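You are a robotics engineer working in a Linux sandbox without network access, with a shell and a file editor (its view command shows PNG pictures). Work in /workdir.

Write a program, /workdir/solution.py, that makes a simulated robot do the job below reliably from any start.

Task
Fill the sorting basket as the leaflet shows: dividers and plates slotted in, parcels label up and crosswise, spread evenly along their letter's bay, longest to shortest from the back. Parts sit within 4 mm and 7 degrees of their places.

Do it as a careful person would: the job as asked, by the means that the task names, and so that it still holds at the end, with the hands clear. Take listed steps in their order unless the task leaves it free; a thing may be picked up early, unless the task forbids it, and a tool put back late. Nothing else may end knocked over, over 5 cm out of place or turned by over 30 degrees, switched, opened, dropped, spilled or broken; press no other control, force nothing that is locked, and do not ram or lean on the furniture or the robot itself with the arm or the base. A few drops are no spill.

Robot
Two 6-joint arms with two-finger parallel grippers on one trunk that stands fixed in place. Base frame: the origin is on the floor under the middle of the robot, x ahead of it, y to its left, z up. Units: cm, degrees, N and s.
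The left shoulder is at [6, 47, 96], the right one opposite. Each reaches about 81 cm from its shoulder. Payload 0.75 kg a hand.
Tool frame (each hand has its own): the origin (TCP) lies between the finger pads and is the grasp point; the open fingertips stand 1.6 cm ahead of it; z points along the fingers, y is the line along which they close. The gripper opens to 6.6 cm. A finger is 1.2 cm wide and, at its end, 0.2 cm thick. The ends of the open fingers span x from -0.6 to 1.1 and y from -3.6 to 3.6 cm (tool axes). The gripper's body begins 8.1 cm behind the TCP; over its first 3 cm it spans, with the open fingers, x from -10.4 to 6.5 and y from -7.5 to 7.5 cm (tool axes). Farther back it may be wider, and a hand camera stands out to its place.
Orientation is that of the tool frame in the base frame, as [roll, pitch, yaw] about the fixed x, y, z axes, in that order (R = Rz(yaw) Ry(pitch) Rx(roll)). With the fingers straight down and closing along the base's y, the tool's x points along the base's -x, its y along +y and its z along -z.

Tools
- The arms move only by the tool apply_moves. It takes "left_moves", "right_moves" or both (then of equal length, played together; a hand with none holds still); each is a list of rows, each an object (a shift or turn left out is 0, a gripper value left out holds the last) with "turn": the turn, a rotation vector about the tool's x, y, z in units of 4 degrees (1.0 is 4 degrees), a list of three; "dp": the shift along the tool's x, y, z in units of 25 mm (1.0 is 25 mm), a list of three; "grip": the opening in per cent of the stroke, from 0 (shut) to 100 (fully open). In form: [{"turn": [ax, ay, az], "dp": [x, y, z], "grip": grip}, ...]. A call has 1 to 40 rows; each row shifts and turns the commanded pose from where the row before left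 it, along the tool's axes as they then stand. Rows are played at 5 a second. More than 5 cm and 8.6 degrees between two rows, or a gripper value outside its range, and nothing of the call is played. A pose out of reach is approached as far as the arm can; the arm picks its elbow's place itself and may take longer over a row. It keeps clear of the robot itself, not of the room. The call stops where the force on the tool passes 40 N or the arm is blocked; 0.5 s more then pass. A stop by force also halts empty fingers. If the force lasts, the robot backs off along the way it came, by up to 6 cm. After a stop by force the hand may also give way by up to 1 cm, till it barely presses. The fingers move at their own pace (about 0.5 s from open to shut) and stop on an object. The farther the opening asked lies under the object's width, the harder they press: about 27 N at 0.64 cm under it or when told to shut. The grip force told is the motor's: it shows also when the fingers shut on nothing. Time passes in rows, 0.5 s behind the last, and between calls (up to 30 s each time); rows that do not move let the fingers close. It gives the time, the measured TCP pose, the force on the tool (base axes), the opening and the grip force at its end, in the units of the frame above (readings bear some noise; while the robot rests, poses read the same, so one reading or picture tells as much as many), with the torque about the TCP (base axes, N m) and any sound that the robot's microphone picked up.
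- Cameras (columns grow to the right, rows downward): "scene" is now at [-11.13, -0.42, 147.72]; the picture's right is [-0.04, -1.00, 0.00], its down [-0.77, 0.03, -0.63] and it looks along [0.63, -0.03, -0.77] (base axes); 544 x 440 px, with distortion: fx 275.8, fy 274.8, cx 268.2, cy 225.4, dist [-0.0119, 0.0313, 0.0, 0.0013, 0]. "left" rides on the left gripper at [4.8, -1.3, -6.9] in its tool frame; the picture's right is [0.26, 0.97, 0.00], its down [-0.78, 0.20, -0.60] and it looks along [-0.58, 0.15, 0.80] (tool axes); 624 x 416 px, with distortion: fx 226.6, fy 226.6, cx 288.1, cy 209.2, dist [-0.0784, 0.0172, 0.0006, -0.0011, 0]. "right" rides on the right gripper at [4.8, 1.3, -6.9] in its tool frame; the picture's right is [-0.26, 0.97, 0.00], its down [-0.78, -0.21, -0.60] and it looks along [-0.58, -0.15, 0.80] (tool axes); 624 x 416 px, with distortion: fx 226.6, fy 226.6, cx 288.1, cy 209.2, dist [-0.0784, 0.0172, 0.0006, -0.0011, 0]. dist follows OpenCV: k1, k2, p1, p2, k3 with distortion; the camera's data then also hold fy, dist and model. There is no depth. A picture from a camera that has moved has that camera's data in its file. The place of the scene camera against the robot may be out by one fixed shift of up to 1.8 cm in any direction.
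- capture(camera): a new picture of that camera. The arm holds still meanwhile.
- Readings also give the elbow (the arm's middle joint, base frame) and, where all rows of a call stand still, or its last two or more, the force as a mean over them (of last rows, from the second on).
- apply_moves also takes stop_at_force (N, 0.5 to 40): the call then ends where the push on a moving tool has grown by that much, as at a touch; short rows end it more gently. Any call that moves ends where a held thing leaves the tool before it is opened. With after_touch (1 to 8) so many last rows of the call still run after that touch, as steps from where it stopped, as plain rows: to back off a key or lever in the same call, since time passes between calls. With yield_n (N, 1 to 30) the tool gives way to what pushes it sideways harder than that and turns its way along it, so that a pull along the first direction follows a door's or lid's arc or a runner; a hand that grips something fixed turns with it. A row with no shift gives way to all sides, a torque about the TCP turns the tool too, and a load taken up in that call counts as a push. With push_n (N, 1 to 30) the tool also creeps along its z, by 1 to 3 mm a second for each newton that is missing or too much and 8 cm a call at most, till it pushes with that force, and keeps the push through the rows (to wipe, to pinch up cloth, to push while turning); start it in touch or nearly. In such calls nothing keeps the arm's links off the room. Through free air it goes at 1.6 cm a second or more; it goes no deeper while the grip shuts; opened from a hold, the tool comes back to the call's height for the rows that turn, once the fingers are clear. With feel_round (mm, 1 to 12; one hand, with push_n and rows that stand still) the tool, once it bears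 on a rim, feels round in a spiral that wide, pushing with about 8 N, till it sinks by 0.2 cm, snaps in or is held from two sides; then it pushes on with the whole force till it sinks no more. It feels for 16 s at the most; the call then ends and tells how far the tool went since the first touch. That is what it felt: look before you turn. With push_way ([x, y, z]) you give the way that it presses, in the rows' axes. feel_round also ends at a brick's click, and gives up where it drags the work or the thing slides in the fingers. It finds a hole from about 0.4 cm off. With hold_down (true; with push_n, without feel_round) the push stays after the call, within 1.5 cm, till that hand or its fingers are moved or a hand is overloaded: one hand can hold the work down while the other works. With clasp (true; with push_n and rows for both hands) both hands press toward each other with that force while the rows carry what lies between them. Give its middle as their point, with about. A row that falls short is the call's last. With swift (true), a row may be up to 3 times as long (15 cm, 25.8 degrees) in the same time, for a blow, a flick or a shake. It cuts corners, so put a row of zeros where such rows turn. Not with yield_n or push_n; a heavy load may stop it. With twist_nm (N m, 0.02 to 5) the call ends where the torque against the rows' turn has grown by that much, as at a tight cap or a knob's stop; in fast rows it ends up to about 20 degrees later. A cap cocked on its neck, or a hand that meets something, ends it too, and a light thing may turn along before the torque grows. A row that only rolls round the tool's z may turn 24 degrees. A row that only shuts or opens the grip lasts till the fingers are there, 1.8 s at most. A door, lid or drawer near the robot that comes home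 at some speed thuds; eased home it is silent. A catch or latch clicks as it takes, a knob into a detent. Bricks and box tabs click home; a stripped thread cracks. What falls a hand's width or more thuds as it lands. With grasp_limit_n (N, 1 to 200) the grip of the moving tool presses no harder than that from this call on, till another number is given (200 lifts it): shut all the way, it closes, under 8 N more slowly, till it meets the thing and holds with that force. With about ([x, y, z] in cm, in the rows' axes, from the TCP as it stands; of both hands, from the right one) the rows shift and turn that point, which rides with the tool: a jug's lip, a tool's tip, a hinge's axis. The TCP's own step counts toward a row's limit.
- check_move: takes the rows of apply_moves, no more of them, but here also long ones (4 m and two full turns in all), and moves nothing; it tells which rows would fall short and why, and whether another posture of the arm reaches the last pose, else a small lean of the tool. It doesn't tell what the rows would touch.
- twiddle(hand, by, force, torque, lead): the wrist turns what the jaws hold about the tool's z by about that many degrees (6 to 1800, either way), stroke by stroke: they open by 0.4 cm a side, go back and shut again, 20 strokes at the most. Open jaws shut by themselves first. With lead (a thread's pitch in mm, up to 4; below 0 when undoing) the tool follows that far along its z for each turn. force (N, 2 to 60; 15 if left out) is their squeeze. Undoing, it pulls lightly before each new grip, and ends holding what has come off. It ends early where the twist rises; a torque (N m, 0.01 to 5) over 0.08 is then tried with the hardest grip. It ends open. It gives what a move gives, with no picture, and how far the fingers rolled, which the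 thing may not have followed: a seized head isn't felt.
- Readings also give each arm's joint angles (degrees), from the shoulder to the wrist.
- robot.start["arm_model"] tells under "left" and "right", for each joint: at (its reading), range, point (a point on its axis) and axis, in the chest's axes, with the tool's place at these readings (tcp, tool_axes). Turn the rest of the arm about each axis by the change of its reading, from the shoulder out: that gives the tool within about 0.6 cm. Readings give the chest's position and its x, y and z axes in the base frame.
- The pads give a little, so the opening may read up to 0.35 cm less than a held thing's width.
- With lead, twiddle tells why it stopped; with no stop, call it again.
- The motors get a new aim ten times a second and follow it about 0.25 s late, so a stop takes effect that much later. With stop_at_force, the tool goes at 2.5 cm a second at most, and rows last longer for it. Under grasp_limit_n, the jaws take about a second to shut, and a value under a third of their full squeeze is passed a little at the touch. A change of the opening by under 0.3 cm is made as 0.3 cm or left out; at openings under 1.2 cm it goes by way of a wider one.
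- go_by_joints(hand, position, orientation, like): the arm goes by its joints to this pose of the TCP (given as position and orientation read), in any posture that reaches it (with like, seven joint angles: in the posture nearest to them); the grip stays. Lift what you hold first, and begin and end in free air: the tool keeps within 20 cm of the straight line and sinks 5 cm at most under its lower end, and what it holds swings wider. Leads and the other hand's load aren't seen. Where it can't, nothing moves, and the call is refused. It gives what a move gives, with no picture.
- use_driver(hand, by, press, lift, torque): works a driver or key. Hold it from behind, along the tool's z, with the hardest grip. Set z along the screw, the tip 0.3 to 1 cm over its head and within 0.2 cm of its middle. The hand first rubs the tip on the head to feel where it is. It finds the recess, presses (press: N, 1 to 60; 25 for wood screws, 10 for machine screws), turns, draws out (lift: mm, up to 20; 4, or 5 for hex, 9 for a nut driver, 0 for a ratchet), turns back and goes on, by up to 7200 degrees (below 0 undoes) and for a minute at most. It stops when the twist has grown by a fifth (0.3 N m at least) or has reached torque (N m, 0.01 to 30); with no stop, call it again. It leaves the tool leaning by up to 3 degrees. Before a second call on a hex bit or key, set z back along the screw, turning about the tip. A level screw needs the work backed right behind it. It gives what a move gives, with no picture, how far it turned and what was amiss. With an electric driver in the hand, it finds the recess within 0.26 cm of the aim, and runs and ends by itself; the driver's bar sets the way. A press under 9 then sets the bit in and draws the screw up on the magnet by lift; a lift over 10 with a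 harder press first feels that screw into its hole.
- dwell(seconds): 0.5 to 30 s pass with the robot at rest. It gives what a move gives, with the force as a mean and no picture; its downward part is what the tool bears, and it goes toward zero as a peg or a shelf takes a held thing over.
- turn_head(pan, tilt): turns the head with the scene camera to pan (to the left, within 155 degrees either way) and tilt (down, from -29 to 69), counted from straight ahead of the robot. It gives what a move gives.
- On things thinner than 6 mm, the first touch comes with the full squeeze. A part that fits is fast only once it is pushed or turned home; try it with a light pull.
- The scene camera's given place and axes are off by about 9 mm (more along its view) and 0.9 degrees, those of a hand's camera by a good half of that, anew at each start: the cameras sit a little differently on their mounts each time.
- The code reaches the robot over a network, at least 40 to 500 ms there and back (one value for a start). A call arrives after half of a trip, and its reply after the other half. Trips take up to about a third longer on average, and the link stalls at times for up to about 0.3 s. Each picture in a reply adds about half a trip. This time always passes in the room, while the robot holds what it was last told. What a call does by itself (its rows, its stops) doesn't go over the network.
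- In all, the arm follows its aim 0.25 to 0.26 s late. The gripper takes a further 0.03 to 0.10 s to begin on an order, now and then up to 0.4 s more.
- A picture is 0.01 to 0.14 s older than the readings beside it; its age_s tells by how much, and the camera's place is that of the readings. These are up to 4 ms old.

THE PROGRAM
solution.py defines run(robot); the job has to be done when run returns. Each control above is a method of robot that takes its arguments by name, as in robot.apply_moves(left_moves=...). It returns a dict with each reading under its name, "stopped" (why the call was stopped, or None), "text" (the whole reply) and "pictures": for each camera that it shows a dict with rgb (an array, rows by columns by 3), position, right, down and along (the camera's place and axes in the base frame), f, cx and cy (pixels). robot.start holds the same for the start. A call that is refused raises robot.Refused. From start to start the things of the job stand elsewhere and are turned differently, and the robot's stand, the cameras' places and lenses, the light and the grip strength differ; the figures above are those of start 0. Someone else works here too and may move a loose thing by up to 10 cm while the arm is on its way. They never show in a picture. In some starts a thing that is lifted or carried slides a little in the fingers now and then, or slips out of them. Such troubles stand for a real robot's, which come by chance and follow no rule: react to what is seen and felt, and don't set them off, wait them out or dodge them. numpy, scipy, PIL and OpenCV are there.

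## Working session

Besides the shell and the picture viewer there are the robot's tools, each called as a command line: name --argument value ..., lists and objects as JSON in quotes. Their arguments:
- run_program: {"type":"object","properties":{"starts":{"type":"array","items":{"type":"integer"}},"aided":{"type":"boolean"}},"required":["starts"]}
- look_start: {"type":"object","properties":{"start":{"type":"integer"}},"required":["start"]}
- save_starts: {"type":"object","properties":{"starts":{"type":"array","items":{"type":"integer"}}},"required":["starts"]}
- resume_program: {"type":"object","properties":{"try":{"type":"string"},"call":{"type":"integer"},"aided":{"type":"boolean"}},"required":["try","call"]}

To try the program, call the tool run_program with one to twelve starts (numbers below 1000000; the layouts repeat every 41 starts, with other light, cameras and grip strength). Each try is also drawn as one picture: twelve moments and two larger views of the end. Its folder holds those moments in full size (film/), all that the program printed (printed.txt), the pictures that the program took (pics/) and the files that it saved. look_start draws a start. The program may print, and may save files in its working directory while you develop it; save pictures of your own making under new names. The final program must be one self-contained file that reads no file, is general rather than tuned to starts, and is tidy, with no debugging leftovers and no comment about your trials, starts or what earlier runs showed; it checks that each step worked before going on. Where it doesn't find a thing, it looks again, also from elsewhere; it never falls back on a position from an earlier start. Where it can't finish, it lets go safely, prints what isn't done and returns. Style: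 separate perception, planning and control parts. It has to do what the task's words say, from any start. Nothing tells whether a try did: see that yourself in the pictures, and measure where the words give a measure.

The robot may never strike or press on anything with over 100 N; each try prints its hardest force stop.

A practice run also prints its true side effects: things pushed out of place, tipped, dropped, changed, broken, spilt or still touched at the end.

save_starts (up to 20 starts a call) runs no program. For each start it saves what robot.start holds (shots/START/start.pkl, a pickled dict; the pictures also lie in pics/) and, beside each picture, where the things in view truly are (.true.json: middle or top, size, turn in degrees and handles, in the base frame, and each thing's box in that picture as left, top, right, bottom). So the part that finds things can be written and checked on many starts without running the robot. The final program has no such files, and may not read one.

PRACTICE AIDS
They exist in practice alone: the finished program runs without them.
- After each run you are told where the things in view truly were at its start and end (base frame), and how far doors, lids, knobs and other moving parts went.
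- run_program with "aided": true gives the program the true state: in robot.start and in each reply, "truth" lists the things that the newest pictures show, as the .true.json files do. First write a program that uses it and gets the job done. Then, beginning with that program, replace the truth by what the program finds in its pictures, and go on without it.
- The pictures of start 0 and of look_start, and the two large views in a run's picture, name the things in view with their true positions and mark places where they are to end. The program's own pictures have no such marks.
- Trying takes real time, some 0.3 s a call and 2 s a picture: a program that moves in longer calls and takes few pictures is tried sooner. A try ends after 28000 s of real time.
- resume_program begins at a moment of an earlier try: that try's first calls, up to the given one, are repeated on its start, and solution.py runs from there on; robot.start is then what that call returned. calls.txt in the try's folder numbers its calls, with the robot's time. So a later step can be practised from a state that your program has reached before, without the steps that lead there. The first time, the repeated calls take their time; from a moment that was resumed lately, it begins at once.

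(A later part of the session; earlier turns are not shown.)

```bash
cd /workdir && cat src/52_grips.py
```

```text
# ======================================================================================================================
# Planning: grips, handovers and the way of a part to its place
# ======================================================================================================================

LEAST_CLEARANCE = 0.24


@dataclass
class Grips:
    """Ways to hold a part: the tool's poses in the part's frame, and what each costs."""
    poses: np.ndarray
    widths: np.ndarray
    costs: np.ndarray

    @staticmethod
    def only(pose, width):
        return Grips(pose[None], np.array([width]), np.zeros(1))

    def __getitem__(self, index):
        return Grips(self.poses[index], self.widths[index], self.costs[index])

    def charged(self, costs):
        return Grips(self.poses, self.widths, self.costs + costs)

    def possible(self, most=None):
        """The numbers of the cheapest grips that can be used."""
        return np.argsort(self.costs)[:np.isfinite(self.costs).sum()][:most]


@functools.cache
def grips_of(part):
    """All the grips that hold a part by two opposite faces."""
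    length, _, height = part.size
    if part.kind == "parcel":
        along = [x for x in (0, 0.7, -0.7, 1.4, -1.4, 2.1, -2.1) if abs(x) < length / 2 - 0.8]
        levels = [z for z in (0, 0.4, -0.4) if abs(z) < height / 2 - 0.45]
        spots = [(1, (x, 0, z), 0.35 * abs(x) + 0.3 * abs(z)) for x in along for z in levels]
        spots += [(2, (x, 0, 0), 1.0 + 0.35 * abs(x)) for x in along]
        spots += [(0, (0, 0, z), 0.5 + 0.3 * abs(z)) for z in levels if length < FULL_OPENING - 1]
    elif part.kind == "divider":
        spots = [(1, (x, 0, 1.9), 0.03 * x * x) for x in (0, 2, -2, 4, -4, 6, -6, 8, -8)]
    else:
        spots = [(1, (0, 0, 1.3), 0.0)] + [(1, (x, 0, z), 1.5) for x in (-1.0, 1.0) for z in (1.7, 0.7, 0.0)]
        spots += [(0, (0, 0, z), 1.5) for z in (1.5, 0.3)]
        for y in (-0.55, 0.55):  # the very tips of the fingers take a plate that has fallen
            spots += [(0, (0, y, z), 12.0) for z in (-1.8, -0.9, 0, 0.9, 1.8)] + [(2, (x, y, 0), 14.0) for x in (-1, 1)]
    closing = {0: turn("z", 90), 1: np.eye(4), 2: turn("x", 90)}
    angle, roll = grid(range(0, 360, 10), (0, 180))
    turns = turn("y", angle) @ turn("z", roll) @ shift(*-PAD)
    grips = Grips(np.concatenate([shift(*spot) @ closing[axis] @ turns for axis, spot, _ in spots]),
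                  np.repeat([part.size[axis] for axis, _, _ in spots], len(turns)),
                  np.repeat([cost for _, _, cost in spots], len(turns)))
    body = apply(grips.poses, np.vstack(list(BODY_POINTS.values())))
    return grips[box_distance(body, -part.size / 2, part.size / 2).min(axis=1) > 0.8]


def askew_grips(parcel, pose):
    """Grips that are turned about the upright, for a parcel to which no hand can stand square."""
    grips = grips_of(parcel)
    number, angle = grid(np.nonzero((abs((pose @ grips.poses)[:, 2, 1]) < 0.1) & (grips.costs < 0.7))[0],
                         (12, -12, 24, -24, 36, -36))
    tools, cosine = pose @ grips.poses[number], np.cos(np.radians(angle))
    pads = shift(*apply(tools, [PAD])[:, 0].T)
    poses = inverse(pose) @ pads @ turn("z", angle) @ inverse(pads) @ tools
    widths = np.minimum((grips.widths[number] + 2.0 * np.sqrt(1 - cosine ** 2)) / cosine,
                        abs(poses[:, :3, 1]) @ parcel.size)
    return Grips(poses, widths, grips.costs[number] + 0.3 * abs(angle))[widths < FULL_OPENING - 0.8]


def scooping_grips(divider):
    """Grips on a long edge of a toppled divider with fingers that slant to its face, and the same once they shut."""
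    flip, x, pitch, roll, depth, slant = grid((0, 2), range(-8, 9, 2), range(-30, 31, 15), (0, 180), (2.6, 2.0, 1.6),
                                              (0, 20, -20, 35, -35, 48, -48, 55, -55, 62, -62))
    costs = 0.05 * x ** 2 + 0.08 * abs(pitch) + 4 * (2.6 - depth) + 0.003 * slant ** 2

    def slanted(angle):
        """The edge lies so deep along one finger, and the tip of the other one comes down on the face."""
        gap, cosine = depth * np.tan(np.radians(angle)), np.cos(np.radians(angle))
        edge = FLIPS[flip] @ shift(x, 0, divider.size[2] / 2) @ turn("x", angle) @ shift(y=-gap / 2)
        poses = edge @ turn("y", 180 + pitch) @ turn("z", roll) @ shift(-PAD[0], 0, depth - FINGERTIP)
        return Grips(poses, abs(gap) + divider.size[1] * cosine, costs)

    narrow = slanted(slant).widths < FULL_OPENING - 1
    return slanted(slant)[narrow], slanted(0 * slant)[narrow]


def held_points(part, grip, inset=0.0):
    """Points on the edges of a held part, in the tool frame."""
    return apply(inverse(grip), box_edges(inset - part.size / 2, part.size / 2 - inset, 0.9))


@dataclass
class Reach:
    """How a hand takes a part from a resting pose, or leaves it there."""
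    hand: str
    pose: np.ndarray
    grip: np.ndarray
    width: float
    tool: np.ndarray
    opening: float
    lift: float


def way_up(tool, lift, load=None):
    """Tool poses that lead up from a grip and a little toward the robot. Fingers without a load first draw back."""
    rise = np.linspace(0, lift, 7)[:, None]
    straight = {"parcel": 2.0, "plate": 4.0, "divider": 8.0}[load.kind] if load else 3.0
    back = np.minimum(rise, 0.0 if load else 3.0)
    poses = np.repeat(tool[..., None, :, :], len(rise), axis=-3)
    poses[..., :3, 3] += (rise - back) * [0, 0, 1] - back * poses[..., :3, 2] - (rise - straight).clip(0) * [0.17, 0, 0]
    return poses


class Access:
    """The cheapest way for a hand to use each grip for leaving a part at one resting pose.

    Where the hand has no room to stand square to a parcel, it tips about the parcel's length.
    """

    TIPS, TIP_COST = (0, 7, -7, 13, -13, 19, -19, 25, -25, 30, -30), 0.12
    GAPS = ((1.0, 0.0), (0.45, 0.8))  # between the open fingers and the part, each with its cost
    LEEWAY = 0.0  # how near the parcel itself may come to other things beyond the usual

    def __init__(self, obstacles, hand, part, pose, grips):
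        self.obstacles, self.hand, self.part, self.pose, self.grips = obstacles, hand, part, pose, grips
        self.height = abs(pose[2, :3]) @ part.size
        ring = pose[:3, 3] + np.column_stack(grid((-4, 0, 4), (-4, 0, 4), (0,)))
        top = obstacles.at(np.vstack([ring, apply(pose, box_corners(part.size / 2))]))[:, -1].max()
        self.lift = np.clip(top + 2.0 - (pose[2, 3] - self.height / 2), 6.0, 13.0)
        self.costs = np.full(len(grips.costs), np.inf)
        self.tools, self.openings = pose @ grips.poses, grips.widths.copy()
        askew = 0.72 if has_toppled(part, pose) else 0.6
        usable = (abs(self.tools[:, 2, 1]) < askew) & (self.tools[:, 2, 2] < -0.25) & np.isfinite(grips.costs)
        tips = self.TIPS if part.kind == "parcel" else (0,)
        for tip, (gap, gap_cost) in itertools.product(tips, self.GAPS):
            least = self.TIP_COST * abs(tip) + gap_cost
            numbers = np.nonzero(usable & (self.costs > least + 0.3))[0]
            for batch in np.array_split(numbers, len(numbers) // 120 + 1):
                self._improve(batch, tip, gap, least)

    def _tipped(self, index, tip, rise):
        """The tools, raised and then tipped about the part's middle."""
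        tools = self.pose @ self.grips.poses[index]
        middle = shift(*self.pose[:3, 3]) @ turn("z", np.degrees(np.arctan2(tools[:, 1, 1], tools[:, 0, 1])))
        return middle @ turn("y", tip) @ shift(z=rise) @ inverse(middle) @ tools

    def _tools(self, index, tip):
        """A tipped parcel is set on its edge. It sinks back between the opening fingers, and so stays in the middle."""
        sine, cosine = abs(np.sin(np.radians(tip))), np.cos(np.radians(tip))
        rise = (self.grips.widths[index] / 2 - 0.35) * sine - (self.height / 2 - 0.35) * (1 - cosine)
        return self._tipped(index, tip, rise / cosine)

    def _other_ways(self, index, tools, openings):
        """The tool poses, and the points that ride along, of the ways on which the hand holds the part."""
        way = way_up(tools, self.lift, self.part)
        ways = [(way, gripper_points(self.hand, self.grips.widths[index]))]
        if self.part.kind == "parcel":
            ways.append((way[:, 1:], held_points(self.part, self.grips.poses[index], self.LEEWAY)))
        return ways

    def _improve(self, index, tip, gap, least):
        tools, widths = self._tools(index, tip), self.grips.widths[index]
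        openings = np.minimum(widths + 2 * gap + self.height * abs(np.sin(np.radians(tip))) / 2, FULL_OPENING)
        empty = way_up(tools, self.lift)
        joints = solve_joints(self.hand, np.concatenate([empty, way_up(tools, self.lift, self.part)], axis=1))
        lean = np.degrees(np.arccos(np.clip(-(self.pose @ self.grips.poses[index])[:, 2, 2], -1, 1)))
        costs = least + 0.02 * lean + joint_cost(joints)
        good = np.nonzero(costs < self.costs[index])[0]
        good = good[self.obstacles.clearance(apply(tools[good], gripper_points(self.hand, openings[good])))
                    > LEAST_CLEARANCE]
        if not len(good):
            return
        ways = [(empty[good], gripper_points(self.hand, openings[good])),
                *self._other_ways(index[good], tools[good], openings[good])]
        clearance = np.hstack([self.obstacles.clearance(apply(way, points[:, None])) for way, points in ways]).min(1)
        costs[good] += np.where(clearance > LEAST_CLEARANCE, 5.0 * (1.0 - clearance).clip(0) ** 2, np.inf)
        good = good[costs[good] < self.costs[index[good]]]
        self.costs[index[good]], self.tools[index[good]] = costs[good], tools[good]
        self.openings[index[good]] = openings[good]

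    def charged(self):
        return self.grips.charged(self.costs)

    def reach(self, number):
        return Reach(self.hand, self.pose, self.grips.poses[number], self.grips.widths[number], self.tools[number],
                     self.openings[number], self.lift)


class PickAccess(Access):
    """The ways for a hand to take a part up. A parcel may lie against other things."""

    TIPS, TIP_COST, LEEWAY = (0, 7, -7), 0.6, 0.6
    RISE = 0.0  # how far over their grip tipped fingers take hold, if the parcel is high enough

    def _tools(self, index, tip):
        """A parcel stays level between tipped fingers, so both must reach its sides. Else there is no tool pose."""
        tools, widths = self._tipped(index, tip, 0.0), self.grips.widths[index]
        if not tip:
            return tools
        ends = tools @ shift(PAD[0], np.outer((1, -1), widths / 2), FINGERTIP)
        heights = ends[..., 2, 3] - (self.pose[2, 3] - self.height / 2)
        rise = np.minimum(self.height - 0.62 - heights.max(axis=0), self.RISE)
        rise[heights.min(axis=0) + rise < 0.3] = np.nan
        return self._tipped(index, tip, rise / np.cos(np.radians(tip)))


class DragAccess(PickAccess):
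    """The ways for a hand to take hold of a parcel, drag it to a target near by, and leave it there."""

    TIPS, TIP_COST, RISE = (0, 7, -7, 10, -10, 13, -13, 16, -16, 19, -19, 25, -25), 0.2, 0.4
    GAPS = Access.GAPS + ((0.15, 3.5),)

    def __init__(self, obstacles, hand, part, pose, target):
        self.drag = blend(pose, target, 1.0, 12.0) @ inverse(pose)
        grips = grips_of(part)
        super().__init__(obstacles, hand, part, pose, grips[abs(grips.poses[:, 2, 1]) < 0.5])

    def _other_ways(self, index, tools, openings):
        way, widths = self.drag @ tools[:, None], self.grips.widths[index]
        load = held_points(self.part, inverse(self.pose) @ tools, self.LEEWAY)
        return [(way, np.concatenate([gripper_points(self.hand, widths), load], axis=1)),
                (way_up(way[:, -1], self.lift), gripper_points(self.hand, openings))]


def joint_cost(joints):
    """What it costs to go through these postures: more near the ends of the ranges, and infinite beyond them."""
    room = joint_room(joints).min(axis=-1)
    smooth = np.nan_to_num(abs(np.diff(joints, axis=-2)).max(axis=(-1, -2))) < 60
    return np.where((room > 0) & smooth, 1.5 * (1 - room / 14).clip(0) ** 2, np.inf)


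@dataclass
class Handover:
    """How the other hand takes a held part over in the air."""
    hand: str  # the hand that takes it
    pose: np.ndarray  # of the part
    grip: np.ndarray
    width: float


HANDOVER_GAP, HANDOVER_BACK = 0.7, 7.0


def hands_apart(giver, given, taken):
    """How far apart two hands stay while one closes in on a part and the other lets go of it."""
    distance = np.inf
    for hand, mine, theirs in ((giver, given, taken), (other(giver), taken, given)):
        points = gripper_points(other(hand), np.minimum(theirs.widths + HANDOVER_GAP, FULL_OPENING))[:, ::2]
        for back in (0.0, 2.5):
            near = apply(inverse(mine.poses) @ theirs.poses @ shift(z=-back), points)
            widths = mine.widths[:, None]
            distance = np.minimum(distance, gripper_distance(hand, near, widths, widths + 2 * HANDOVER_GAP).min(axis=1))
    return distance


def meeting_pose(obstacles, world, part, giver, given, taken):
    """A pose of the part over the basket at which both hands reach their grips, with its cost."""
    x, y, z, yaw, pitch, roll = grid((-7, 0), (-6, 0, 6), (101, 107), range(0, 360, 30), (-60, -30, 0, 30, 60),
                                     range(0, 360, 30))
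    poses = shift(min(world.basket[0, 3], 44) + x, y, z) @ turn("z", yaw) @ turn("y", pitch) @ turn("x", roll)
    tools = {giver: poses @ given, other(giver): poses @ taken}
    ways = {hand: tools[hand][:, None] @ shift(z=[0, -HANDOVER_BACK]) for hand in HANDS}
    joints = {hand: solve_joints(hand, ways[hand]) for hand in HANDS}
    costs = 0.04 * (z - 101) + 0.01 * abs(y) + sum(joint_cost(joints[hand]) for hand in HANDS)
    for hand in HANDS:
        costs = costs + 0.004 * np.nan_to_num(abs(joints[hand][:, 0, [3, 5]]).sum(axis=1))
        costs[tools[hand][:, 1, 2] * SIDE[hand] > -0.35] = np.inf
    for best in np.argsort(costs)[:min(np.isfinite(costs).sum(), 60)]:
        points = [apply(ways[hand][best], gripper_points(hand, FULL_OPENING)).reshape(-1, 3) for hand in HANDS]
        if obstacles.clearance(np.vstack(points + [apply(poses[best], box_corners(part.size / 2))])) > 2.9:
            return poses[best], costs[best]
    return None, np.inf


@dataclass(order=True)
class Plan:
    cost: float = np.inf
    number: int = 0  # of the grip that it begins with
    step: object = field(default=None, compare=False)  # what to do next with the part in the hand


class Planner:
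    """Finds how a part gets to its place: at once, through the other hand, or by way of a rest and a new grip."""

    HANDOVER_COST, REST_COST, LAST_RESORT_COST = 5.0, 6.0, 50.0

    def __init__(self, world, part, target):
        self.world, self.part, self.target = world, part, target
        self.obstacles = Obstacles(world, without=part)
        self.grips = grips_of(part)
        self.arrival = functools.cache(lambda hand: self._access(hand, target, self.grips))

    def _access(self, hand, pose, grips):
        return Access(self.obstacles, hand, self.part, pose, grips)

    def _picks(self, hand, pose, grips):
        return PickAccess(self.obstacles, hand, self.part, pose, grips)

    def _leave(self, hand, held, pose, extra=0.0):
        access = self._access(hand, pose, held)
        costs = access.charged().costs + extra
        best = np.argmin(costs)
        return Plan(costs[best], best, access.reach(best))

    def _pass(self, hand, held, wanted, extra=0.0):
        """The best handover from one of the held grips to one of the wanted ones."""
        first, second = grid(held.possible(250), wanted.possible(250))
        given, taken = held.poses[first], wanted.poses[second]
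        apart = np.linalg.norm(apply(given, [PAD]) - apply(taken, [PAD]), axis=-1)[:, 0]
        crossed = abs((given[:, :3, 1] * taken[:, :3, 1]).sum(axis=1)) < 0.5
        wrists = np.linalg.norm(apply(given, [(0, 0, -10)]) - apply(taken, [(0, 0, -10)]), axis=-1)[:, 0]
        costs = np.where((crossed | (apart > 1.6)) & (wrists > 14), held.costs[first] + wanted.costs[second], np.inf)
        order = np.argsort(costs)[:np.isfinite(costs).sum()][:4000]
        plan, tried = Plan(), 0
        for batch in np.array_split(order, len(order) // 300 + 1):
            if not len(batch) or costs[batch[0]] + self.HANDOVER_COST + extra + 1.0 > plan.cost:
                break
            room = hands_apart(hand, held[first[batch]], wanted[second[batch]])
            totals = np.where(room > 0.45, costs[batch] + 4.0 * (1.3 - room).clip(0) ** 2, np.inf)
            for k in np.argsort(totals)[:min(np.isfinite(totals).sum(), 3)]:
                total, pair = totals[k] + self.HANDOVER_COST + extra, batch[k]
                if total + 1.0 < plan.cost and tried < 12:
                    tried += 1
                    pose, cost = meeting_pose(self.obstacles, self.world, self.part, hand, given[pair], taken[pair])
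                    if total + cost < plan.cost:
                        step = Handover(other(hand), pose, taken[pair], wanted.widths[second[pair]])
                        plan = Plan(total + cost, first[pair], step)
        return plan

    def _rests(self, hands, lie=np.eye(4)):
        """Free places for the part that these hands may well reach, the roomiest and handiest first."""
        world, part = self.world, self.part
        if part.kind != "parcel":
            slots = [world.target(each) for each in PARTS if each.kind == part.kind and each is not part]
            return list(filter(world.is_vacant, slots))
        half = abs(lie[:3, :3]) @ part.size / 2
        frames = [world.basket @ shift(x, y) for x in (-4, 0, 4) for y in BAY_Y.values()]
        frames += [world.board @ shift(x, y) for x in range(-12, 13, 3) for y in range(-39, 40, 3) if abs(y) > 25]
        poses = (np.array(frames)[:, None] @ flat_pose(0, 0, half[2], np.arange(0, 360, 90))).reshape(-1, 4, 4)
        outline = box_edges(-half - [0.2, 1.5, 0], half + [0.2, 1.5, 0], 0.6)
        points = apply(poses, outline[outline[:, 2] < 0.01 - half[2]])
        room = ((self.obstacles.at(points) < points[..., 2:] + 0.1).all(axis=1) * Obstacles.MARGINS).max(axis=1)
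        spans = np.array([np.linalg.norm(poses[:, :3, 3] - SHOULDER[hand], axis=1) for hand in hands])
        costs = (0.004 * (spans - 45) ** 2).sum(axis=0) - 0.5 * room
        usable = (room > 0) & (spans.max(axis=0) < 72) & (np.linalg.norm((poses - self.target)[:, :3, 3], axis=1) > 1)
        return list(poses[usable][np.argsort(costs[usable])] @ lie)

    def _relays(self, putter, most):
        """Rests from which a hand can bring the part straight to its place, each with what that costs."""
        for finisher in HANDS:
            arrival = self.arrival(finisher).charged()
            grips = arrival[arrival.possible(60)]
            onward = ((pose, self._picks(finisher, pose, grips).charged().costs.min())
                      for pose in (self._rests({putter, finisher})[:80] if len(grips.costs) else ()))
            yield from itertools.islice((relay for relay in onward if np.isfinite(relay[1])), most)

    def _at_once(self, hand, held):
        return self._leave(hand, held, self.target)

    def _by_pass(self, hand, held):
        return self._pass(hand, held, self.arrival(other(hand)).charged())

    def _by_rest(self, hand, held):
        numbers = held.possible(150)
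        plan = min((self._leave(hand, held[numbers], pose, self.REST_COST + onward)
                    for pose, onward in self._relays(hand, 16)), default=Plan())
        return Plan(plan.cost, numbers[plan.number], plan.step)

    def _by_pass_and_rest(self, hand, held):
        plan, putter = Plan(), other(hand)
        for pose, onward in self._relays(putter, 6):
            if self.REST_COST + onward + self.HANDOVER_COST + 3.0 < plan.cost:
                wanted = self._access(putter, pose, self.grips).charged()
                plan = min(plan, self._pass(hand, held, wanted, self.REST_COST + onward))
        return plan

    def _by_rest_and_more(self, hand, held):
        plan = Plan()
        for pose in self._rests({hand})[:4]:
            option = self._leave(hand, held, pose, self.REST_COST)
            if option.cost < plan.cost:
                holds = {each: self._picks(each, pose, self.grips).charged() for each in HANDS}
                plan = min(plan, Plan(option.cost + self._best(holds, 3)[1].cost, option.number, option.step))
        return plan

    def _by_two_passes(self, hand, held):
        """The other hand holds the part from the side while this one changes its grip."""
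        sideways = self.grips[abs(self.grips.poses[:, :3, 2] @ held.poses[np.argmin(held.costs), :3, 2]) < 0.4]
        back = self._pass(other(hand), sideways, self.arrival(hand).charged())
        return self._pass(hand, held, sideways[[back.number]], back.cost + self.LAST_RESORT_COST)

    def _best(self, holds, depth=None):
        """The best of the hands that can hold the part, with its plan. A longer way is tried only if it may pay."""
        ways = ((0.0, self._at_once), (10.0, self._by_pass), (18.0, self._by_rest), (26.0, self._by_pass_and_rest),
                (60.0, self._by_rest_and_more), (100.0, self._by_two_passes))
        best_hand, best = None, Plan()
        for (worth_it, way), (hand, held) in itertools.product(ways[:depth], holds.items()):
            if len(held.possible()) and best.cost > worth_it + held.costs.min():
                plan = way(hand, held)
                if plan.cost < best.cost:
                    best_hand, best = hand, plan
        return best_hand, best

    def drag_from(self, pose):
        """How to drag a parcel that lies near its place, or None."""
        if self.part.kind != "parcel" or pose[2, 2] < 0.99 or not alike(pose, self.target, 3.5, 40.0):
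            return None
        accesses = [DragAccess(self.obstacles, hand, self.part, pose, self.target) for hand in HANDS]
        best = min(accesses, key=lambda access: access.charged().costs.min())
        return next(map(best.reach, best.charged().possible(1)), None)

    def _take(self, pose, grips, once_shut=None):
        picks, holds = {hand: self._picks(hand, pose, grips) for hand in HANDS}, once_shut or grips
        hand, plan = self._best({hand: holds.charged(access.costs) for hand, access in picks.items()})
        if not hand:
            return None, np.inf
        held = holds[plan.number]
        return replace(picks[hand].reach(plan.number), grip=held.poses, width=held.widths), plan.cost

    def from_rest(self, pose):
        """How to take the part up, and what its whole way costs; that is infinite if there is no way."""
        if has_toppled(self.part, pose):
            return self._take(pose, *scooping_grips(self.part))
        reach, cost = self._take(pose, self.grips)
        if cost > 30 and self.part.kind != "parcel":
            return min((reach, cost), self._take(pose @ FLIPS[1], self.grips), key=lambda option: option[1])
        if reach:
            return reach, cost
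        return self._take(pose, askew_grips(self.part, pose).charged(self.LAST_RESORT_COST))

    def from_hand(self, hand, grip, width):
        """What to do with the part that a hand holds: a Reach, a Handover, or None if there is no way."""
        return self._best({hand: Grips.only(grip, width)})[1].step

    def set_down(self, hand, grip, width, origin):
        """Any way to be rid of the held part: back to its origin, or to a free place, on any of its faces."""
        lies = [turn("x", angle) for angle in (0, 180, 90, -90)] if self.part.kind == "parcel" else [np.eye(4)]
        origins = [origin] if self.part.kind == "parcel" or origin[2, 2] > 0.99 else []
        for pose in origins + [pose for lie in lies for pose in self._rests({hand}, lie)[:24]]:
            plan = self._leave(hand, Grips.only(grip, width), pose)
            if np.isfinite(plan.cost):
                return plan.step
        raise Trouble(f"no place to set the {self.part.name} down")
```

```bash
cd /workdir && grep -n "stubby" runs/049_start101/log.txt | head -3; n=$(grep -n "^stubby" runs/049_start101/log.txt | head -1 | cut -d: -f1); cut -c1-170 runs/049_start101/log.txt | sed -n "$n,\$p" | grep -v sinks | head -90
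```

```text
213:stubby parcel t=1525 real 1732 call 688 v144
221:  EXC Trouble('no place to set the stubby parcel down')
225:  EXC Trouble('no place to set the stubby parcel down')
stubby parcel t=1525 real 1732 call 688 v144
 pick left axis y pad [-1.4  0.   0. ] lean 30 tip 0 at [63.57 34.62 77.2 ]
  v144 confirm moved 0.04 0 truth-est [-0.01 -0.03  0.02] yaw -0 tilt 0 (est tilt 0)
 pass handover to right at [ 33.55   0.   101.  ]
  v145 grip unseen truth-est [ 0.19 -0.17  0.01] yaw -0 tilt 0 (est tilt 0)
  v146 offer moved 0.34 0 truth-est [ 0.16 -0.21  0.34] yaw -0 tilt 0 (est tilt 0)
 put right axis y pad [ 1.52  0.   -0.06] lean 40 tip 0 at [ 50.76 -42.46  77.2 ]
  v147 grip moved 0.71 0 truth-est [ 0.08  0.1  -0.07] yaw -1 tilt 0 (est tilt 0)
  EXC Trouble('no place to set the stubby parcel down')
  TROUBLE t=1592 real 1803 call 711 v148 NoneType: None

  RELOCATE t=1600 real 1811 call 714 v148
  EXC Trouble('no place to set the stubby parcel down')
  TROUBLE t=1611 real 1826 call 718 v150 NoneType: None

  RELOCATE t=1615 real 1829 call 719 v150
  EXC Trouble('no place to set the stubby parcel down')
  TROUBLE t=1627 real 1845 call 723 v152 NoneType: None

  RELOCATE t=1631 real 1848 call 724 v152
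    basket unseen [-11.25   0.73] 0.73
  EXC Trouble('no place to set the stubby parcel down')
  TROUBLE t=1645 real 1865 call 730 v155 NoneType: None

  RELOCATE t=1650 real 1869 call 731 v155
    basket unseen [-11.24   0.69] 0.74
    basket unseen [-11.24   0.69] 0.74
  EXC Trouble('no place to set the stubby parcel down')
  TROUBLE t=1668 real 1890 call 739 v159 NoneType: None

  RELOCATE t=1672 real 1894 call 740 v159
  EXC Trouble('no place to set the stubby parcel down')
  TROUBLE t=1684 real 1909 call 744 v161 NoneType: None

  RELOCATE t=1686 real 1911 call 745 v161
  EXC Trouble('no place to set the stubby parcel down')
  TROUBLE t=1698 real 1925 call 749 v163 NoneType: None

  RELOCATE t=1700 real 1927 call 750 v163
    basket unseen [-11.25   0.72] 0.72
  EXC Trouble('no place to set the stubby parcel down')
  TROUBLE t=1715 real 1944 call 756 v166 NoneType: None

  RELOCATE t=1717 real 1946 call 757 v166
 LAY DOWN t=1728 real 1958 call 761 v168
stubby parcel t=1752 real 1980 call 766 v168
  SEARCH stubby parcel [ 38.54 -31.58  79.67] t=1752 real 1980 call 766 v168
  SEARCHED [ 38.28 -31.21  77.2    0.02   0.   -93.17] truth-est [ 0.22 -0.1  -0.  ] yaw -1 tilt 0 (est tilt 0) t=1766 real 1992 call 772 v171
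 pick right axis y pad [0.  0.  0.4] lean 0 tip 0 at [ 38.28 -31.21  77.2 ]
  v171 confirm moved 0.26 0 truth-est [ 0.04  0.09 -0.  ] yaw -0 tilt 0 (est tilt 0)
 put right axis y pad [0.12 0.   0.36] lean 0 tip 13 at [ 32.69 -14.03  77.6 ]
  v172 grip moved 0.14 0 truth-est [0.06 0.11 0.09] yaw -0 tilt 13 (est tilt 13)
  v173 grip moved 0.01 0 truth-est [0.05 0.07 0.18] yaw 0 tilt 13 (est tilt 13)
    basket unseen [-11.28   0.72] 0.62
  v174 RESULT stubby parcel +0 [-0.2  -0.08  0.    0.86] truth-est [ 0.05 -0.11 -0.  ] yaw 1 tilt 0 (est tilt 0)
 drag right axis y pad [0.  0.  0.4] lean 0 tip 7 at [ 32.57 -13.83  77.6 ]
  v175 confirm moved 0.02 0 truth-est [ 0.05 -0.13 -0.  ] yaw 0 tilt 0 (est tilt 0)
  v176 RESULT stubby parcel +0 [0.05 0.04 0.   0.28] truth-est [ 0.03 -0.05 -0.  ] yaw 0 tilt 0 (est tilt 0)
review t=1828 real 2053 call 804 v177
  RELOCATE t=1828 real 2053 call 804 v177
  v178 RESULT left divider +0 [-0.  0.  0.  0.] truth-est [  0.27 -11.22  -0.  ] yaw 0 tilt 0 (est tilt 0)
  v178 RESULT right divider +0 [0. 0. 0. 0.] truth-est [ 0.08 -0.08 -0.  ] yaw 0 tilt 0 (est tilt 0)
  v179 RESULT plate A +1 [0. 0. 0. 0.] truth-est [-0.06 -0.01  0.  ] yaw 0 tilt 0 (est tilt 0)
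  v180 RESULT plate C +1 [-0.  0.  0.  0.] truth-est [ 0.01 -0.05  0.  ] yaw 0 tilt 0 (est tilt 0)
  v180 RESULT plate B +0 [0. 0. 0. 0.] truth-est [ 0.04 -0.02  0.  ] yaw 0 tilt 0 (est tilt 0)
  v181 RESULT thick parcel +1 [-0.14 -0.03  0.    1.2 ] truth-est [ 0.03 -0.09 -0.  ] yaw 0 tilt 0 (est tilt 0)
  v181 RESULT flat parcel +0 [-0.1   0.05  0.01  0.01] truth-est [ 0.04 -0.06 -0.06] yaw 0 tilt 0 (est tilt 0)
  v181 RESULT tiny parcel +0 [-0.   -0.08  0.02  1.55] truth-est [ 0.03 -0.04 -0.02] yaw -2 tilt 0 (est tilt 0)
  v182 RESULT roll parcel +1 [-0.08 -0.05  0.   -1.33] truth-est [ 0.04 -0.08 -0.  ] yaw -0 tilt 0 (est tilt 0)
  v183 RESULT long parcel +1 [-0.02 -0.    0.   -0.22] truth-est [ 0.04 -0.06 -0.  ] yaw 0 tilt 0 (est tilt 0)
  v183 RESULT short parcel +0 [-0.09 -0.11  0.01 -0.37] truth-est [-0.02 -0.03 -0.01] yaw -0 tilt 0 (est tilt 0)
  v184 RESULT slim parcel +1 [-0.05 -0.07 -0.   -0.19] truth-est [ 0.02 -0.04  0.  ] yaw 0 tilt 0 (est tilt 0)
  v184 RESULT wide parcel +0 [-0.01 -0.05  0.03  0.54] truth-est [-0.02 -0.13 -0.03] yaw -0 tilt 0 (est tilt 0)
  v184 RESULT square parcel +0 [-0.03  0.05  0.01 -0.13] truth-est [-0.03 -0.14 -0.01] yaw 0 tilt 0 (est tilt 0)
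  v185 RESULT stubby parcel +1 [0.05 0.04 0.   0.22] truth-est [-0.02 -0.03 -0.  ] yaw 0 tilt 0 (est tilt 0)
slide to [0. 0.] t=1866 real 2087 call 822 v186
    basket [-0.01  0.06  0.06] [-11.25   0.76] 0.79
    basket [-0.01 -0.02 -0.25] [-11.25   0.74] 0.54
    both [ 0.11  0.09 -0.11] at [-3.43  0.06 -1.07] lead [[0.5, -0.3, 0.1], [0.6, -0.5, -0.7]] [1.42, 1.45]
    both [ 0.12 -0.1  -0.29] at [-0.95 -0.21 -0.77] lead [[0.4, -0.3, 0.1], [0.7, -0.6, -0.7]] [1.42, 1.45]
    both [-0.13  0.04  0.34] at [-0.37 -0.02  0.18] lead [[0.3, -0.3, 0.1], [0.7, -0.6, -0.8]] [1.42, 1.45]
    both [ 0.01  0.01 -0.11] at [-0.13  0.02 -0.  ] lead [[0.4, -0.3, 0.1], [0.7, -0.6, -0.8]] [1.42, 1.45]
    both [-0.03 -0.03 -0.05] at [-0.07 -0.01 -0.09] lead [[0.4, -0.3, 0.1], [0.7, -0.6, -0.7]] [1.42, 1.45]
  RELOCATE t=1923 real 2173 call 857 v198
    basket unseen [-0.07 -0.01] -0.09
review t=1942 real 2188 call 864 v201
  RELOCATE t=1942 real 2188 call 864 v201
    basket unseen [-0.08 -0.07] 0.17
    basket unseen [-0.08 -0.07] 0.17
  v205 RESULT left divider +1 [0. 0. 0. 0.] truth-est [  0.07 -11.24  -0.  ] yaw -0 tilt 0 (est tilt 0)
```

```bash
cd /workdir && cut -c1-150 runs/049_start98/log.txt | grep -v -E "sinks|grip unseen|grip moved|basket unseen|confirm moved 0.0|offer " | sed -n '20,200p'
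```

```text
 put right axis y pad [-0.07  0.    1.8 ] lean 0 tip 0 at [ 44.25 -12.4   80.1 ]
  tilt 0
  seated [ 0.11  0.07  0.78  0.14 -0.29  0.02] right
  v49 RESULT right divider +0 [ 0. -0.  0.  0.] truth-est [ 0.19  0.01 -0.  ] yaw -0 tilt 0 (est tilt 0)
plate A t=362 real 432 call 168 v50
 pick right axis y pad [1.  0.  0.7] lean 30 tip 0 at [ 59.79 -36.76  78.55]
 pass handover to left at [ 37.   0. 101.]
 put left axis y pad [-0.99  0.    1.86] lean 70 tip 0 at [59.69  4.08 89.8 ]
  tilt -16
  peck failed [ -1.35  -0.11  -1.39  -0.38 -16.46  -0.14]
  seated [-0.1   0.26 -0.09 -0.29 -0.65  0.18] right
  v59 RESULT plate A +1 [0. 0. 0. 0.] truth-est [-0.04  0.07  0.  ] yaw 1 tilt 0 (est tilt 0)
plate C t=465 real 583 call 231 v60
 pick right axis y pad [0.  0.  1.3] lean 30 tip 0 at [ 64.29 -36.8   78.55]
 put right axis y pad [-0.05  0.    1.19] lean 30 tip 0 at [ 59.34 -18.39  89.8 ]
  tilt 16
  seated [ 0.01 -0.01 -0.01  0.11  0.63 -0.48] left
  v64 RESULT plate C +0 [-0.  0.  0.  0.] truth-est [ 0.04 -0.03  0.  ] yaw -0 tilt 0 (est tilt 0)
plate B t=527 real 669 call 267 v65
 pick right axis x pad [0.  0.  1.5] lean 40 tip 0 at [ 68.95 -36.89  78.55]
  v65 confirm moved 0.19 0 truth-est [-0.04  0.06 -0.05] yaw -0 tilt 0 (est tilt 0)
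 put right axis x pad [ 0.   -0.06  1.49] lean 40 tip 0 at [59.62 -7.19 89.8 ]
  tilt 16
  seated [ 0.16  0.01 -0.02  0.36 -0.44  0.29] left
    basket [-0.05 -0.15 -0.29] [-11.7    2.23] -0.99
  v69 RESULT plate B +0 [0. 0. 0. 0.] truth-est [-0.07  0.04  0.  ] yaw -0 tilt 0 (est tilt 0)
thick parcel t=588 real 761 call 298 v70
 pick left axis y pad [0.7 0.  0.4] lean 0 tip 0 at [59.32 28.26 77.79]
 put left axis y pad [0.76 0.   0.34] lean 0 tip 25 at [53.46  3.91 78.2 ]
 put left axis y pad [ 0.77 -0.17  0.71] lean 0 tip 25 at [53.45  3.91 78.2 ]
  v74 RESULT thick parcel +0 [ 0.05 -0.11 -0.    1.37] truth-est [-0.05  0.02  0.  ] yaw -0 tilt 0 (est tilt 0)
flat parcel t=634 real 810 call 325 v75
 pick right axis y pad [-2.1  0.  -0.4] lean 0 tip 0 at [ 50.32 -37.12  76.76]
 pass handover to left at [ 44.   6. 107.]
 pass handover to left at [ 37.   0. 101.]
 put left axis y pad [-0.79  0.    0.36] lean 10 tip 13 at [46.47  4.09 77.15]
  v82 RESULT flat parcel +0 [-0.14 -0.08 -0.01  1.25] truth-est [-0.03 -0.02 -0.04] yaw -0 tilt 0 (est tilt 0)
tiny parcel t=727 real 919 call 371 v83
 pick left axis x pad [-0.   0.   0.4] lean 30 tip 7 at [68.23 16.66 76.7 ]
 put left axis x pad [ 0.   -0.06  0.36] lean 31 tip 0 at [61.35 29.7  76.7 ]
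  v86 RESULT tiny parcel +0 [-26.23  25.34  -0.4    1.24] truth-est [0.04 0.05 0.  ] yaw -0 tilt 0 (est tilt 0)
 pick left axis y pad [0.  0.  0.4] lean 0 tip 0 at [61.32 29.95 76.7 ]
 put left axis y pad [-0.05  0.    0.5 ] lean 0 tip 13 at [35.27  4.42 77.1 ]
  v90 RESULT tiny parcel +0 [-0.16 -0.04  0.   -1.97] truth-est [-0.03 -0.03 -0.  ] yaw 0 tilt 0 (est tilt 0)
roll parcel t=795 real 995 call 414 v91
 pick left axis y pad [-2.1  0.   0.4] lean 0 tip 0 at [41.7  17.44 77.  ]
 put left axis y pad [-2.16  0.    0.5 ] lean 1 tip 7 at [40.46  4.26 77.4 ]
  v94 RESULT roll parcel +0 [-0.13  0.16 -0.   -0.04] truth-est [ 0.07 -0.01  0.  ] yaw 0 tilt 0 (est tilt 0)
 drag left axis y pad [0.7 0.  0.4] lean 0 tip 0 at [40.55  4.4  77.4 ]
  v96 RESULT roll parcel +0 [-0.25 -0.03 -0.    0.26] truth-est [ 0.05 -0.02  0.  ] yaw 1 tilt 0 (est tilt 0)
 drag left axis y pad [0.7 0.  0.4] lean 0 tip 0 at [40.36  4.51 77.4 ]
  v98 RESULT roll parcel +0 [ 0.15  0.06 -0.    0.34] truth-est [0.07 0.01 0.  ] yaw 1 tilt 0 (est tilt 0)
long parcel t=873 real 1080 call 468 v99
 pick left axis y pad [-1.4  0.  -0.4] lean 0 tip 0 at [41.82 28.38 77.3 ]
  v99 confirm moved 0.18 0 truth-est [ 0.   -0.18  0.01] yaw 180 tilt 180 (est tilt 180)
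 pass handover to right at [ 44.   0. 101.]
 pass handover to right at [ 44.   0. 101.]
 put right axis y pad [-1.42  0.    0.4 ] lean 10 tip 13 at [52.29 -7.26 77.7 ]
  v106 RESULT long parcel +0 [-0.02  0.11 -0.    1.47] truth-est [-0.04  0.03  0.  ] yaw 0 tilt 0 (est tilt 0)
short parcel t=940 real 1160 call 502 v107
 pick left axis y pad [1.4 0.  0.4] lean 20 tip 0 at [59.43 17.5  77.09]
 put left axis y pad [1.36 0.   0.43] lean 20 tip 13 at [44.42 -7.07 77.5 ]
  v110 RESULT short parcel +0 [-0.05 -0.01 -0.01  0.96] truth-est [0.03 0.05 0.01] yaw 0 tilt 0 (est tilt 0)
slim parcel t=986 real 1210 call 531 v111
 pick left axis y pad [0.7 0.  0.4] lean 20 tip 0 at [51.95 29.03 76.79]
 put left axis y pad [0.75 0.   0.39] lean 20 tip 13 at [36.52 -6.83 77.2 ]
  v114 RESULT slim parcel +0 [-0.1  -0.2  -0.    0.54] truth-est [0.01 0.05 0.  ] yaw -1 tilt 0 (est tilt 0)
 drag right axis y pad [0.  0.  0.4] lean 0 tip 10 at [36.3  -6.72 77.2 ]
  v115 confirm moved 0.11 0 truth-est [-0.07  0.11  0.  ] yaw -1 tilt 0 (est tilt 0)
  v116 RESULT slim parcel +0 [-0.02  0.11 -0.    1.26] truth-est [-0.08  0.05  0.  ] yaw -0 tilt 0 (est tilt 0)
wide parcel t=1050 real 1277 call 570 v117
 pick right axis y pad [0.  0.  0.4] lean 10 tip 0 at [ 37.47 -38.79  77.11]
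 put right axis y pad [-0.02  0.    0.36] lean 10 tip 13 at [ 52.16 -18.43  77.5 ]
  v120 RESULT wide parcel +0 [-0.06  0.01  0.01 -0.12] truth-est [-0.06  0.02 -0.01] yaw 0 tilt 0 (est tilt 0)
square parcel t=1084 real 1312 call 587 v121
 pick left axis y pad [2.1 0.  0. ] lean 0 tip 0 at [50.54 18.29 77.4 ]
 pass handover to right at [ 44.   0. 101.]
 pass handover to right at [ 37.   0. 101.]
 put right axis y pad [0.7  0.   0.39] lean 10 tip 0 at [ 44.06 -18.19  77.8 ]
  v128 RESULT square parcel +0 [-0.    0.02  0.   -0.  ] truth-est [ 0.03 -0.01 -0.  ] yaw 1 tilt 0 (est tilt 0)
stubby parcel t=1158 real 1398 call 622 v129
slide to [-7.96  4.07] t=1158 real 1573 call 622 v129
    basket [-0.05  0.05  0.07] [-11.77   2.24] -0.94
    basket [0.07 0.02 0.07] [-11.69   2.26] -0.87
    both [ 0.1  -0.03  0.23] at [-9.48  3.58  0.34] lead [[0.3, 0.6, -0.9], [0.6, 0.4, 0.2]] [1.41, 1.41]
    both [ 0.01 -0.06 -0.2 ] at [-8.52  4.21  0.36] lead [[0.5, 0.5, -0.9], [0.6, 0.3, 0.1]] [1.41, 1.41]
    both [-0.01  0.01  0.16] at [-8.2   4.31  0.66] lead [[0.7, 0.3, -1.0], [0.5, 0.1, 0.1]] [1.41, 1.41]
    both [ 0.04  0.02 -0.06] at [-8.04  4.25  0.95] lead [[0.9, 0.4, -1.1], [0.3, 0.1, 0.1]] [1.41, 1.41]
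  RELOCATE t=1228 real 1644 call 654 v139
    basket [-0.16 -0.   -0.23] [-8.16  4.32] 0.72
 pick left axis x pad [-0.  0.  0.] lean 40 tip 0 at [69.8  25.18 77.2 ]
  v141 confirm moved 0.12 0 truth-est [-0.1   0.07  0.02] yaw -1 tilt 0 (est tilt 0)
 put left axis x pad [ 0.   -0.07 -0.05] lean 40 tip 0 at [43.35 29.86 77.2 ]
  v144 RESULT stubby parcel +0 [-45.9    3.25  -0.41 178.17] truth-est [-0.09 -0.02  0.01] yaw 0 tilt 0 (est tilt 0)
 pick left axis y pad [1.4 0.  0. ] lean 60 tip 0 at [43.14 29.78 77.19]
  v146 RESULT stubby parcel +1 [-45.83   3.11  -0.41 178.01] truth-est [0.05 0.06 0.01] yaw 0 tilt 0 (est tilt 0)
  v146 confirm moved 0.16 0 truth-est [0.05 0.06 0.01] yaw 0 tilt 0 (est tilt 0)
 pick left axis y pad [1.4 0.  0. ] lean 60 tip 0 at [43.   29.71 77.19]
 pass handover to right at [ 37.   0. 101.]
 put right axis y pad [-0.98  0.    0.19] lean 11 tip 0 at [ 45.74 -36.16  77.2 ]
  v152 RESULT stubby parcel +0 [ 20.05   5.65  -0.4  179.88] truth-est [-0.02  0.   -0.  ] yaw 0 tilt 0 (est tilt 0)
 pick right axis y pad [-0.7  0.   0. ] lean 0 tip 0 at [ 45.76 -36.16  77.2 ]
 put right axis y pad [-0.76  0.    0.01] lean 0 tip 13 at [ 40.04 -16.13  77.6 ]
  v156 RESULT stubby parcel +0 [-0.05  0.06  0.    0.04] truth-est [-0.04 -0.02 -0.  ] yaw 0 tilt 0 (est tilt 0)
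review t=1403 real 1825 call 740 v157
  RELOCATE t=1403 real 1825 call 740 v157
  v158 RESULT left divider +0 [ 0. -0.  0.  0.] truth-est [  0.36 -11.13  -0.  ] yaw 0 tilt 0 (est tilt 0)
  v158 RESULT right divider +0 [0. 0. 0. 0.] truth-est [ 0.32  0.01 -0.  ] yaw 0 tilt 0 (est tilt 0)
  v159 RESULT plate A +1 [0. 0. 0. 0.] truth-est [-0.  0.  0.] yaw 0 tilt 0 (est tilt 0)
  v160 RESULT plate C +1 [0. 0. 0. 0.] truth-est [-0.03 -0.03  0.  ] yaw 0 tilt 0 (est tilt 0)
  v160 RESULT plate B +0 [0. 0. 0. 0.] truth-est [-0.08  0.    0.  ] yaw 0 tilt 0 (est tilt 0)
  v160 RESULT thick parcel +0 [ 0.12 -0.07 -0.    0.49] truth-est [-0.03 -0.06  0.  ] yaw 1 tilt 0 (est tilt 0)
  v160 RESULT flat parcel +0 [-0.1   0.02 -0.    1.23] truth-est [-0.02  0.01 -0.05] yaw -0 tilt 0 (est tilt 0)
  v161 RESULT tiny parcel +1 [-0.17 -0.02  0.   -1.26] truth-est [-0.06 -0.   -0.  ] yaw -1 tilt 0 (est tilt 0)
  v161 RESULT roll parcel +0 [ 0.2   0.14 -0.    0.36] truth-est [-0.1   0.01  0.  ] yaw -0 tilt 0 (est tilt 0)
  v162 RESULT long parcel +1 [ 0.08  0.17 -0.    1.68] truth-est [-0.05  0.01  0.  ] yaw -0 tilt 0 (est tilt 0)
  v162 RESULT short parcel +0 [ 0.01  0.04 -0.01  1.66] truth-est [0.02 0.04 0.01] yaw -0 tilt 0 (est tilt 0)
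  v163 RESULT slim parcel +1 [ 0.01  0.15 -0.01  1.41] truth-est [-0.    0.02  0.01] yaw -0 tilt 0 (est tilt 0)
  v163 RESULT wide parcel +0 [ 0.06  0.1   0.02 -0.04] truth-est [ 0.01  0.03 -0.02] yaw 0 tilt 0 (est tilt 0)
  v163 RESULT square parcel +0 [ 0.1   0.08  0.01 -0.19] truth-est [-0.06 -0.03 -0.01] yaw 0 tilt 0 (est tilt 0)
  v164 RESULT stubby parcel +1 [-0.04  0.07  0.   -0.14] truth-est [-0.04 -0.02 -0.  ] yaw 0 tilt 0 (est tilt 0)
slide to [0. 0.] t=1440 real 1857 call 757 v165
    basket [-0.1  -0.01 -0.03] [-8.21  4.32] 0.72
    basket [0.17 0.01 0.03] [-8.04  4.33] 0.75
    both [-0.09  0.17  0.46] at [-2.71  0.31  1.4 ] lead [[0.6, 0.1, -0.6], [0.1, 0.1, -0.2]] [1.41, 1.37]
    both [-0.03 -0.02 -0.1 ] at [-0.84 -0.06 -0.39] lead [[0.5, 0.1, -0.7], [0.2, 0.1, -0.2]] [1.41, 1.37]
    both [-0.02 -0.01  0.05] at [-0.23 -0.13 -0.6 ] lead [[0.3, 0.1, -0.7], [0.3, 0.0, -0.3]] [1.37, 1.37]
    both [0.   0.05 0.06] at [-0.13 -0.12 -0.43] lead [[0.2, 0.1, -0.7], [0.4, 0.1, -0.3]] [1.37, 1.37]
    both [-0.   -0.02 -0.06] at [-0.05 -0.08 -0.38] lead [[0.2, 0.1, -0.7], [0.5, 0.0, -0.3]] [1.37, 1.37]
    both [ 0.03 -0.   -0.04] at [ 0.   -0.09 -0.38] lead [[0.1, 0.1, -0.7], [0.6, 0.0, -0.3]] [1.37, 1.37]
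  RELOCATE t=1484 real 1930 call 795 v179
review t=1498 real 1940 call 800 v181
  RELOCATE t=1498 real 1940 call 800 v181
  v182 RESULT left divider +0 [0. 0. 0. 0.] truth-est [  0.03 -11.18  -0.  ] yaw 0 tilt 0 (est tilt 0)
  v182 RESULT right divider +0 [0. 0. 0. 0.] truth-est [ 0.2  -0.04 -0.  ] yaw 0 tilt 0 (est tilt 0)
  v183 RESULT plate A +1 [0. 0. 0. 0.] truth-est [0.04 0.13 0.1 ] yaw 0 tilt 1 (est tilt 0)
  v183 RESULT plate C +0 [0. 0. 0. 0.] truth-est [0.07 0.07 0.1 ] yaw 0 tilt 0 (est tilt 0)
  v183 RESULT plate B +0 [ 0. -0.  0.  0.] truth-est [-0.09  0.1   0.1 ] yaw 0 tilt 1 (est tilt 0)
  v183 RESULT thick parcel +0 [-0.07  0.25 -0.01  1.23] truth-est [0.02 0.02 0.01] yaw 0 tilt 0 (est tilt 0)
  v183 RESULT flat parcel +0 [-0.22  0.23 -0.    1.36] truth-est [ 0.04  0.03 -0.05] yaw -0 tilt 0 (est tilt 0)
  v184 RESULT flat parcel +1 [-0.18  0.23 -0.01  1.27] truth-est [ 0.01  0.06 -0.04] yaw 0 tilt 0 (est tilt 0)
  v185 RESULT tiny parcel +1 [-0.18  0.13  0.01 -1.81] truth-est [-0.08 -0.01 -0.01] yaw -1 tilt 0 (est tilt 0)
  v185 RESULT roll parcel +0 [ 0.2   0.3  -0.    0.24] truth-est [-0.03  0.01  0.  ] yaw 0 tilt 0 (est tilt 0)
  v186 RESULT roll parcel +1 [ 0.18  0.29  0.   -0.11] truth-est [-0.    0.04 -0.  ] yaw 0 tilt 0 (est tilt 0)
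  v186 RESULT long parcel +0 [-0.04  0.57 -0.    1.79] truth-est [-0.11  0.05  0.  ] yaw -0 tilt 0 (est tilt 0)
  v187 RESULT long parcel +1 [-0.07  0.55 -0.    2.04] truth-est [-0.05 -0.03  0.  ] yaw -1 tilt 0 (est tilt 0)
  v187 RESULT short parcel +0 [-0.09  0.31 -0.01  1.89] truth-est [0.02 0.   0.01] yaw -1 tilt 0 (est tilt 0)
  v188 RESULT short parcel +1 [-0.08  0.32 -0.    1.98] truth-est [-0.   -0.03  0.  ] yaw -1 tilt 0 (est tilt 0)
  v188 RESULT slim parcel +0 [ 0.    0.19 -0.    0.95] truth-est [-0.    0.01  0.  ] yaw 0 tilt 0 (est tilt 0)
  v189 RESULT wide parcel +1 [-0.12  0.58  0.02  0.5 ] truth-est [-0.03 -0.02 -0.02] yaw -0 tilt 0 (est tilt 0)
  v190 RESULT wide parcel +1 [-0.12  0.59  0.02  0.59] truth-est [-0.03 -0.02 -0.02] yaw -0 tilt 0 (est tilt 0)
  v190 RESULT square parcel +0 [0.04 0.29 0.01 0.03] truth-est [-0.03 -0.01 -0.01] yaw 0 tilt 0 (est tilt 0)
  v191 RESULT stubby parcel +1 [-0.04  0.2   0.    1.12] truth-est [-0.02 -0.05 -0.  ] yaw -1 tilt 0 (est tilt 0)
slide to [-12.98   2.12] t=1533 real 1973 call 822 v192
    basket [-0.09 -0.03  0.01] [-0.08 -0.09] -0.33
    basket [ 0.14 -0.02  0.02] [ 0.06 -0.11] -0.31
    both [ 0.18  0.05 -0.11] at [-11.92   1.79  -1.26] lead [[-1.2, -0.1, -0.4], [-0.6, 0.1, -0.4]] [1.37, 1.44]
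    both [-0.03  0.    0.04] at [-12.93   2.05   0.04] lead [[-1.2, -0.2, -0.4], [-0.7, -0.0, -0.4]] [1.37, 1.44]
  RELOCATE t=1574 real 2027 call 851 v198
roll parcel t=1637 real 2080 call 875 v209
 drag left axis y pad [0.7 0.  0.4] lean 0 tip 0 at [39.34  3.92 77.4 ]
  v209 confirm moved 0.12 0 truth-est [-0.05 -0.01 -0.  ] yaw -0 tilt 0 (est tilt 0)
  v210 RESULT roll parcel +0 [ 0.11  0.04 -0.   -0.35] truth-est [ 0.01 -0.03  0.  ] yaw 0 tilt 0 (est tilt 0)
long parcel t=1664 real 2107 call 890 v211
 drag right axis y pad [0.  0.  0.4] lean 0 tip 13 at [51.7  -7.08 77.7 ]
  v211 confirm moved 0.27 0 truth-est [ 0.05  0.   -0.  ] yaw -0 tilt 0 (est tilt 0)
  v212 RESULT long parcel +0 [ 0.04  0.09  0.   -0.11] truth-est [-0.04 -0.05 -0.  ] yaw 0 tilt 0 (est tilt 0)
short parcel t=1689 real 2131 call 902 v213
 drag right axis y pad [0. 0. 0.] lean 0 tip 0 at [43.55 -6.97 77.5 ]
  v214 RESULT short parcel +0 [ 0.05  0.05 -0.01  0.44] truth-est [0.07 0.   0.01] yaw -0 tilt 0 (est tilt 0)
wide parcel t=1713 real 2157 call 917 v215
 drag right axis y pad [0.  0.  0.4] lean 0 tip 13 at [ 51.69 -18.22  77.52]
  v215 confirm moved 0.36 0 truth-est [-0.04  0.01 -0.03] yaw 0 tilt 0 (est tilt 0)
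  v216 RESULT wide parcel +0 [ 0.05  0.11  0.   -0.47] truth-est [-0.06 -0.05 -0.  ] yaw 0 tilt 0 (est tilt 0)
review t=1732 real 2177 call 927 v217
  RELOCATE t=1732 real 2177 call 927 v217
  v218 RESULT left divider +0 [0. 0. 0. 0.] truth-est [  0.18 -11.11  -0.  ] yaw -0 tilt 0 (est tilt 0)
  v218 RESULT right divider +0 [0. 0. 0. 0.] truth-est [ 0.28  0.03 -0.  ] yaw -0 tilt 0 (est tilt 0)
  v219 RESULT plate A +1 [0. 0. 0. 0.] truth-est [0.07 0.   0.  ] yaw 0 tilt 0 (est tilt 0)
  v220 RESULT plate C +1 [0. 0. 0. 0.] truth-est [ 0.04 -0.05  0.  ] yaw -0 tilt 0 (est tilt 0)
  v220 RESULT plate B +0 [-0.  0.  0.  0.] truth-est [ 0.05 -0.02  0.  ] yaw -0 tilt 0 (est tilt 0)
```

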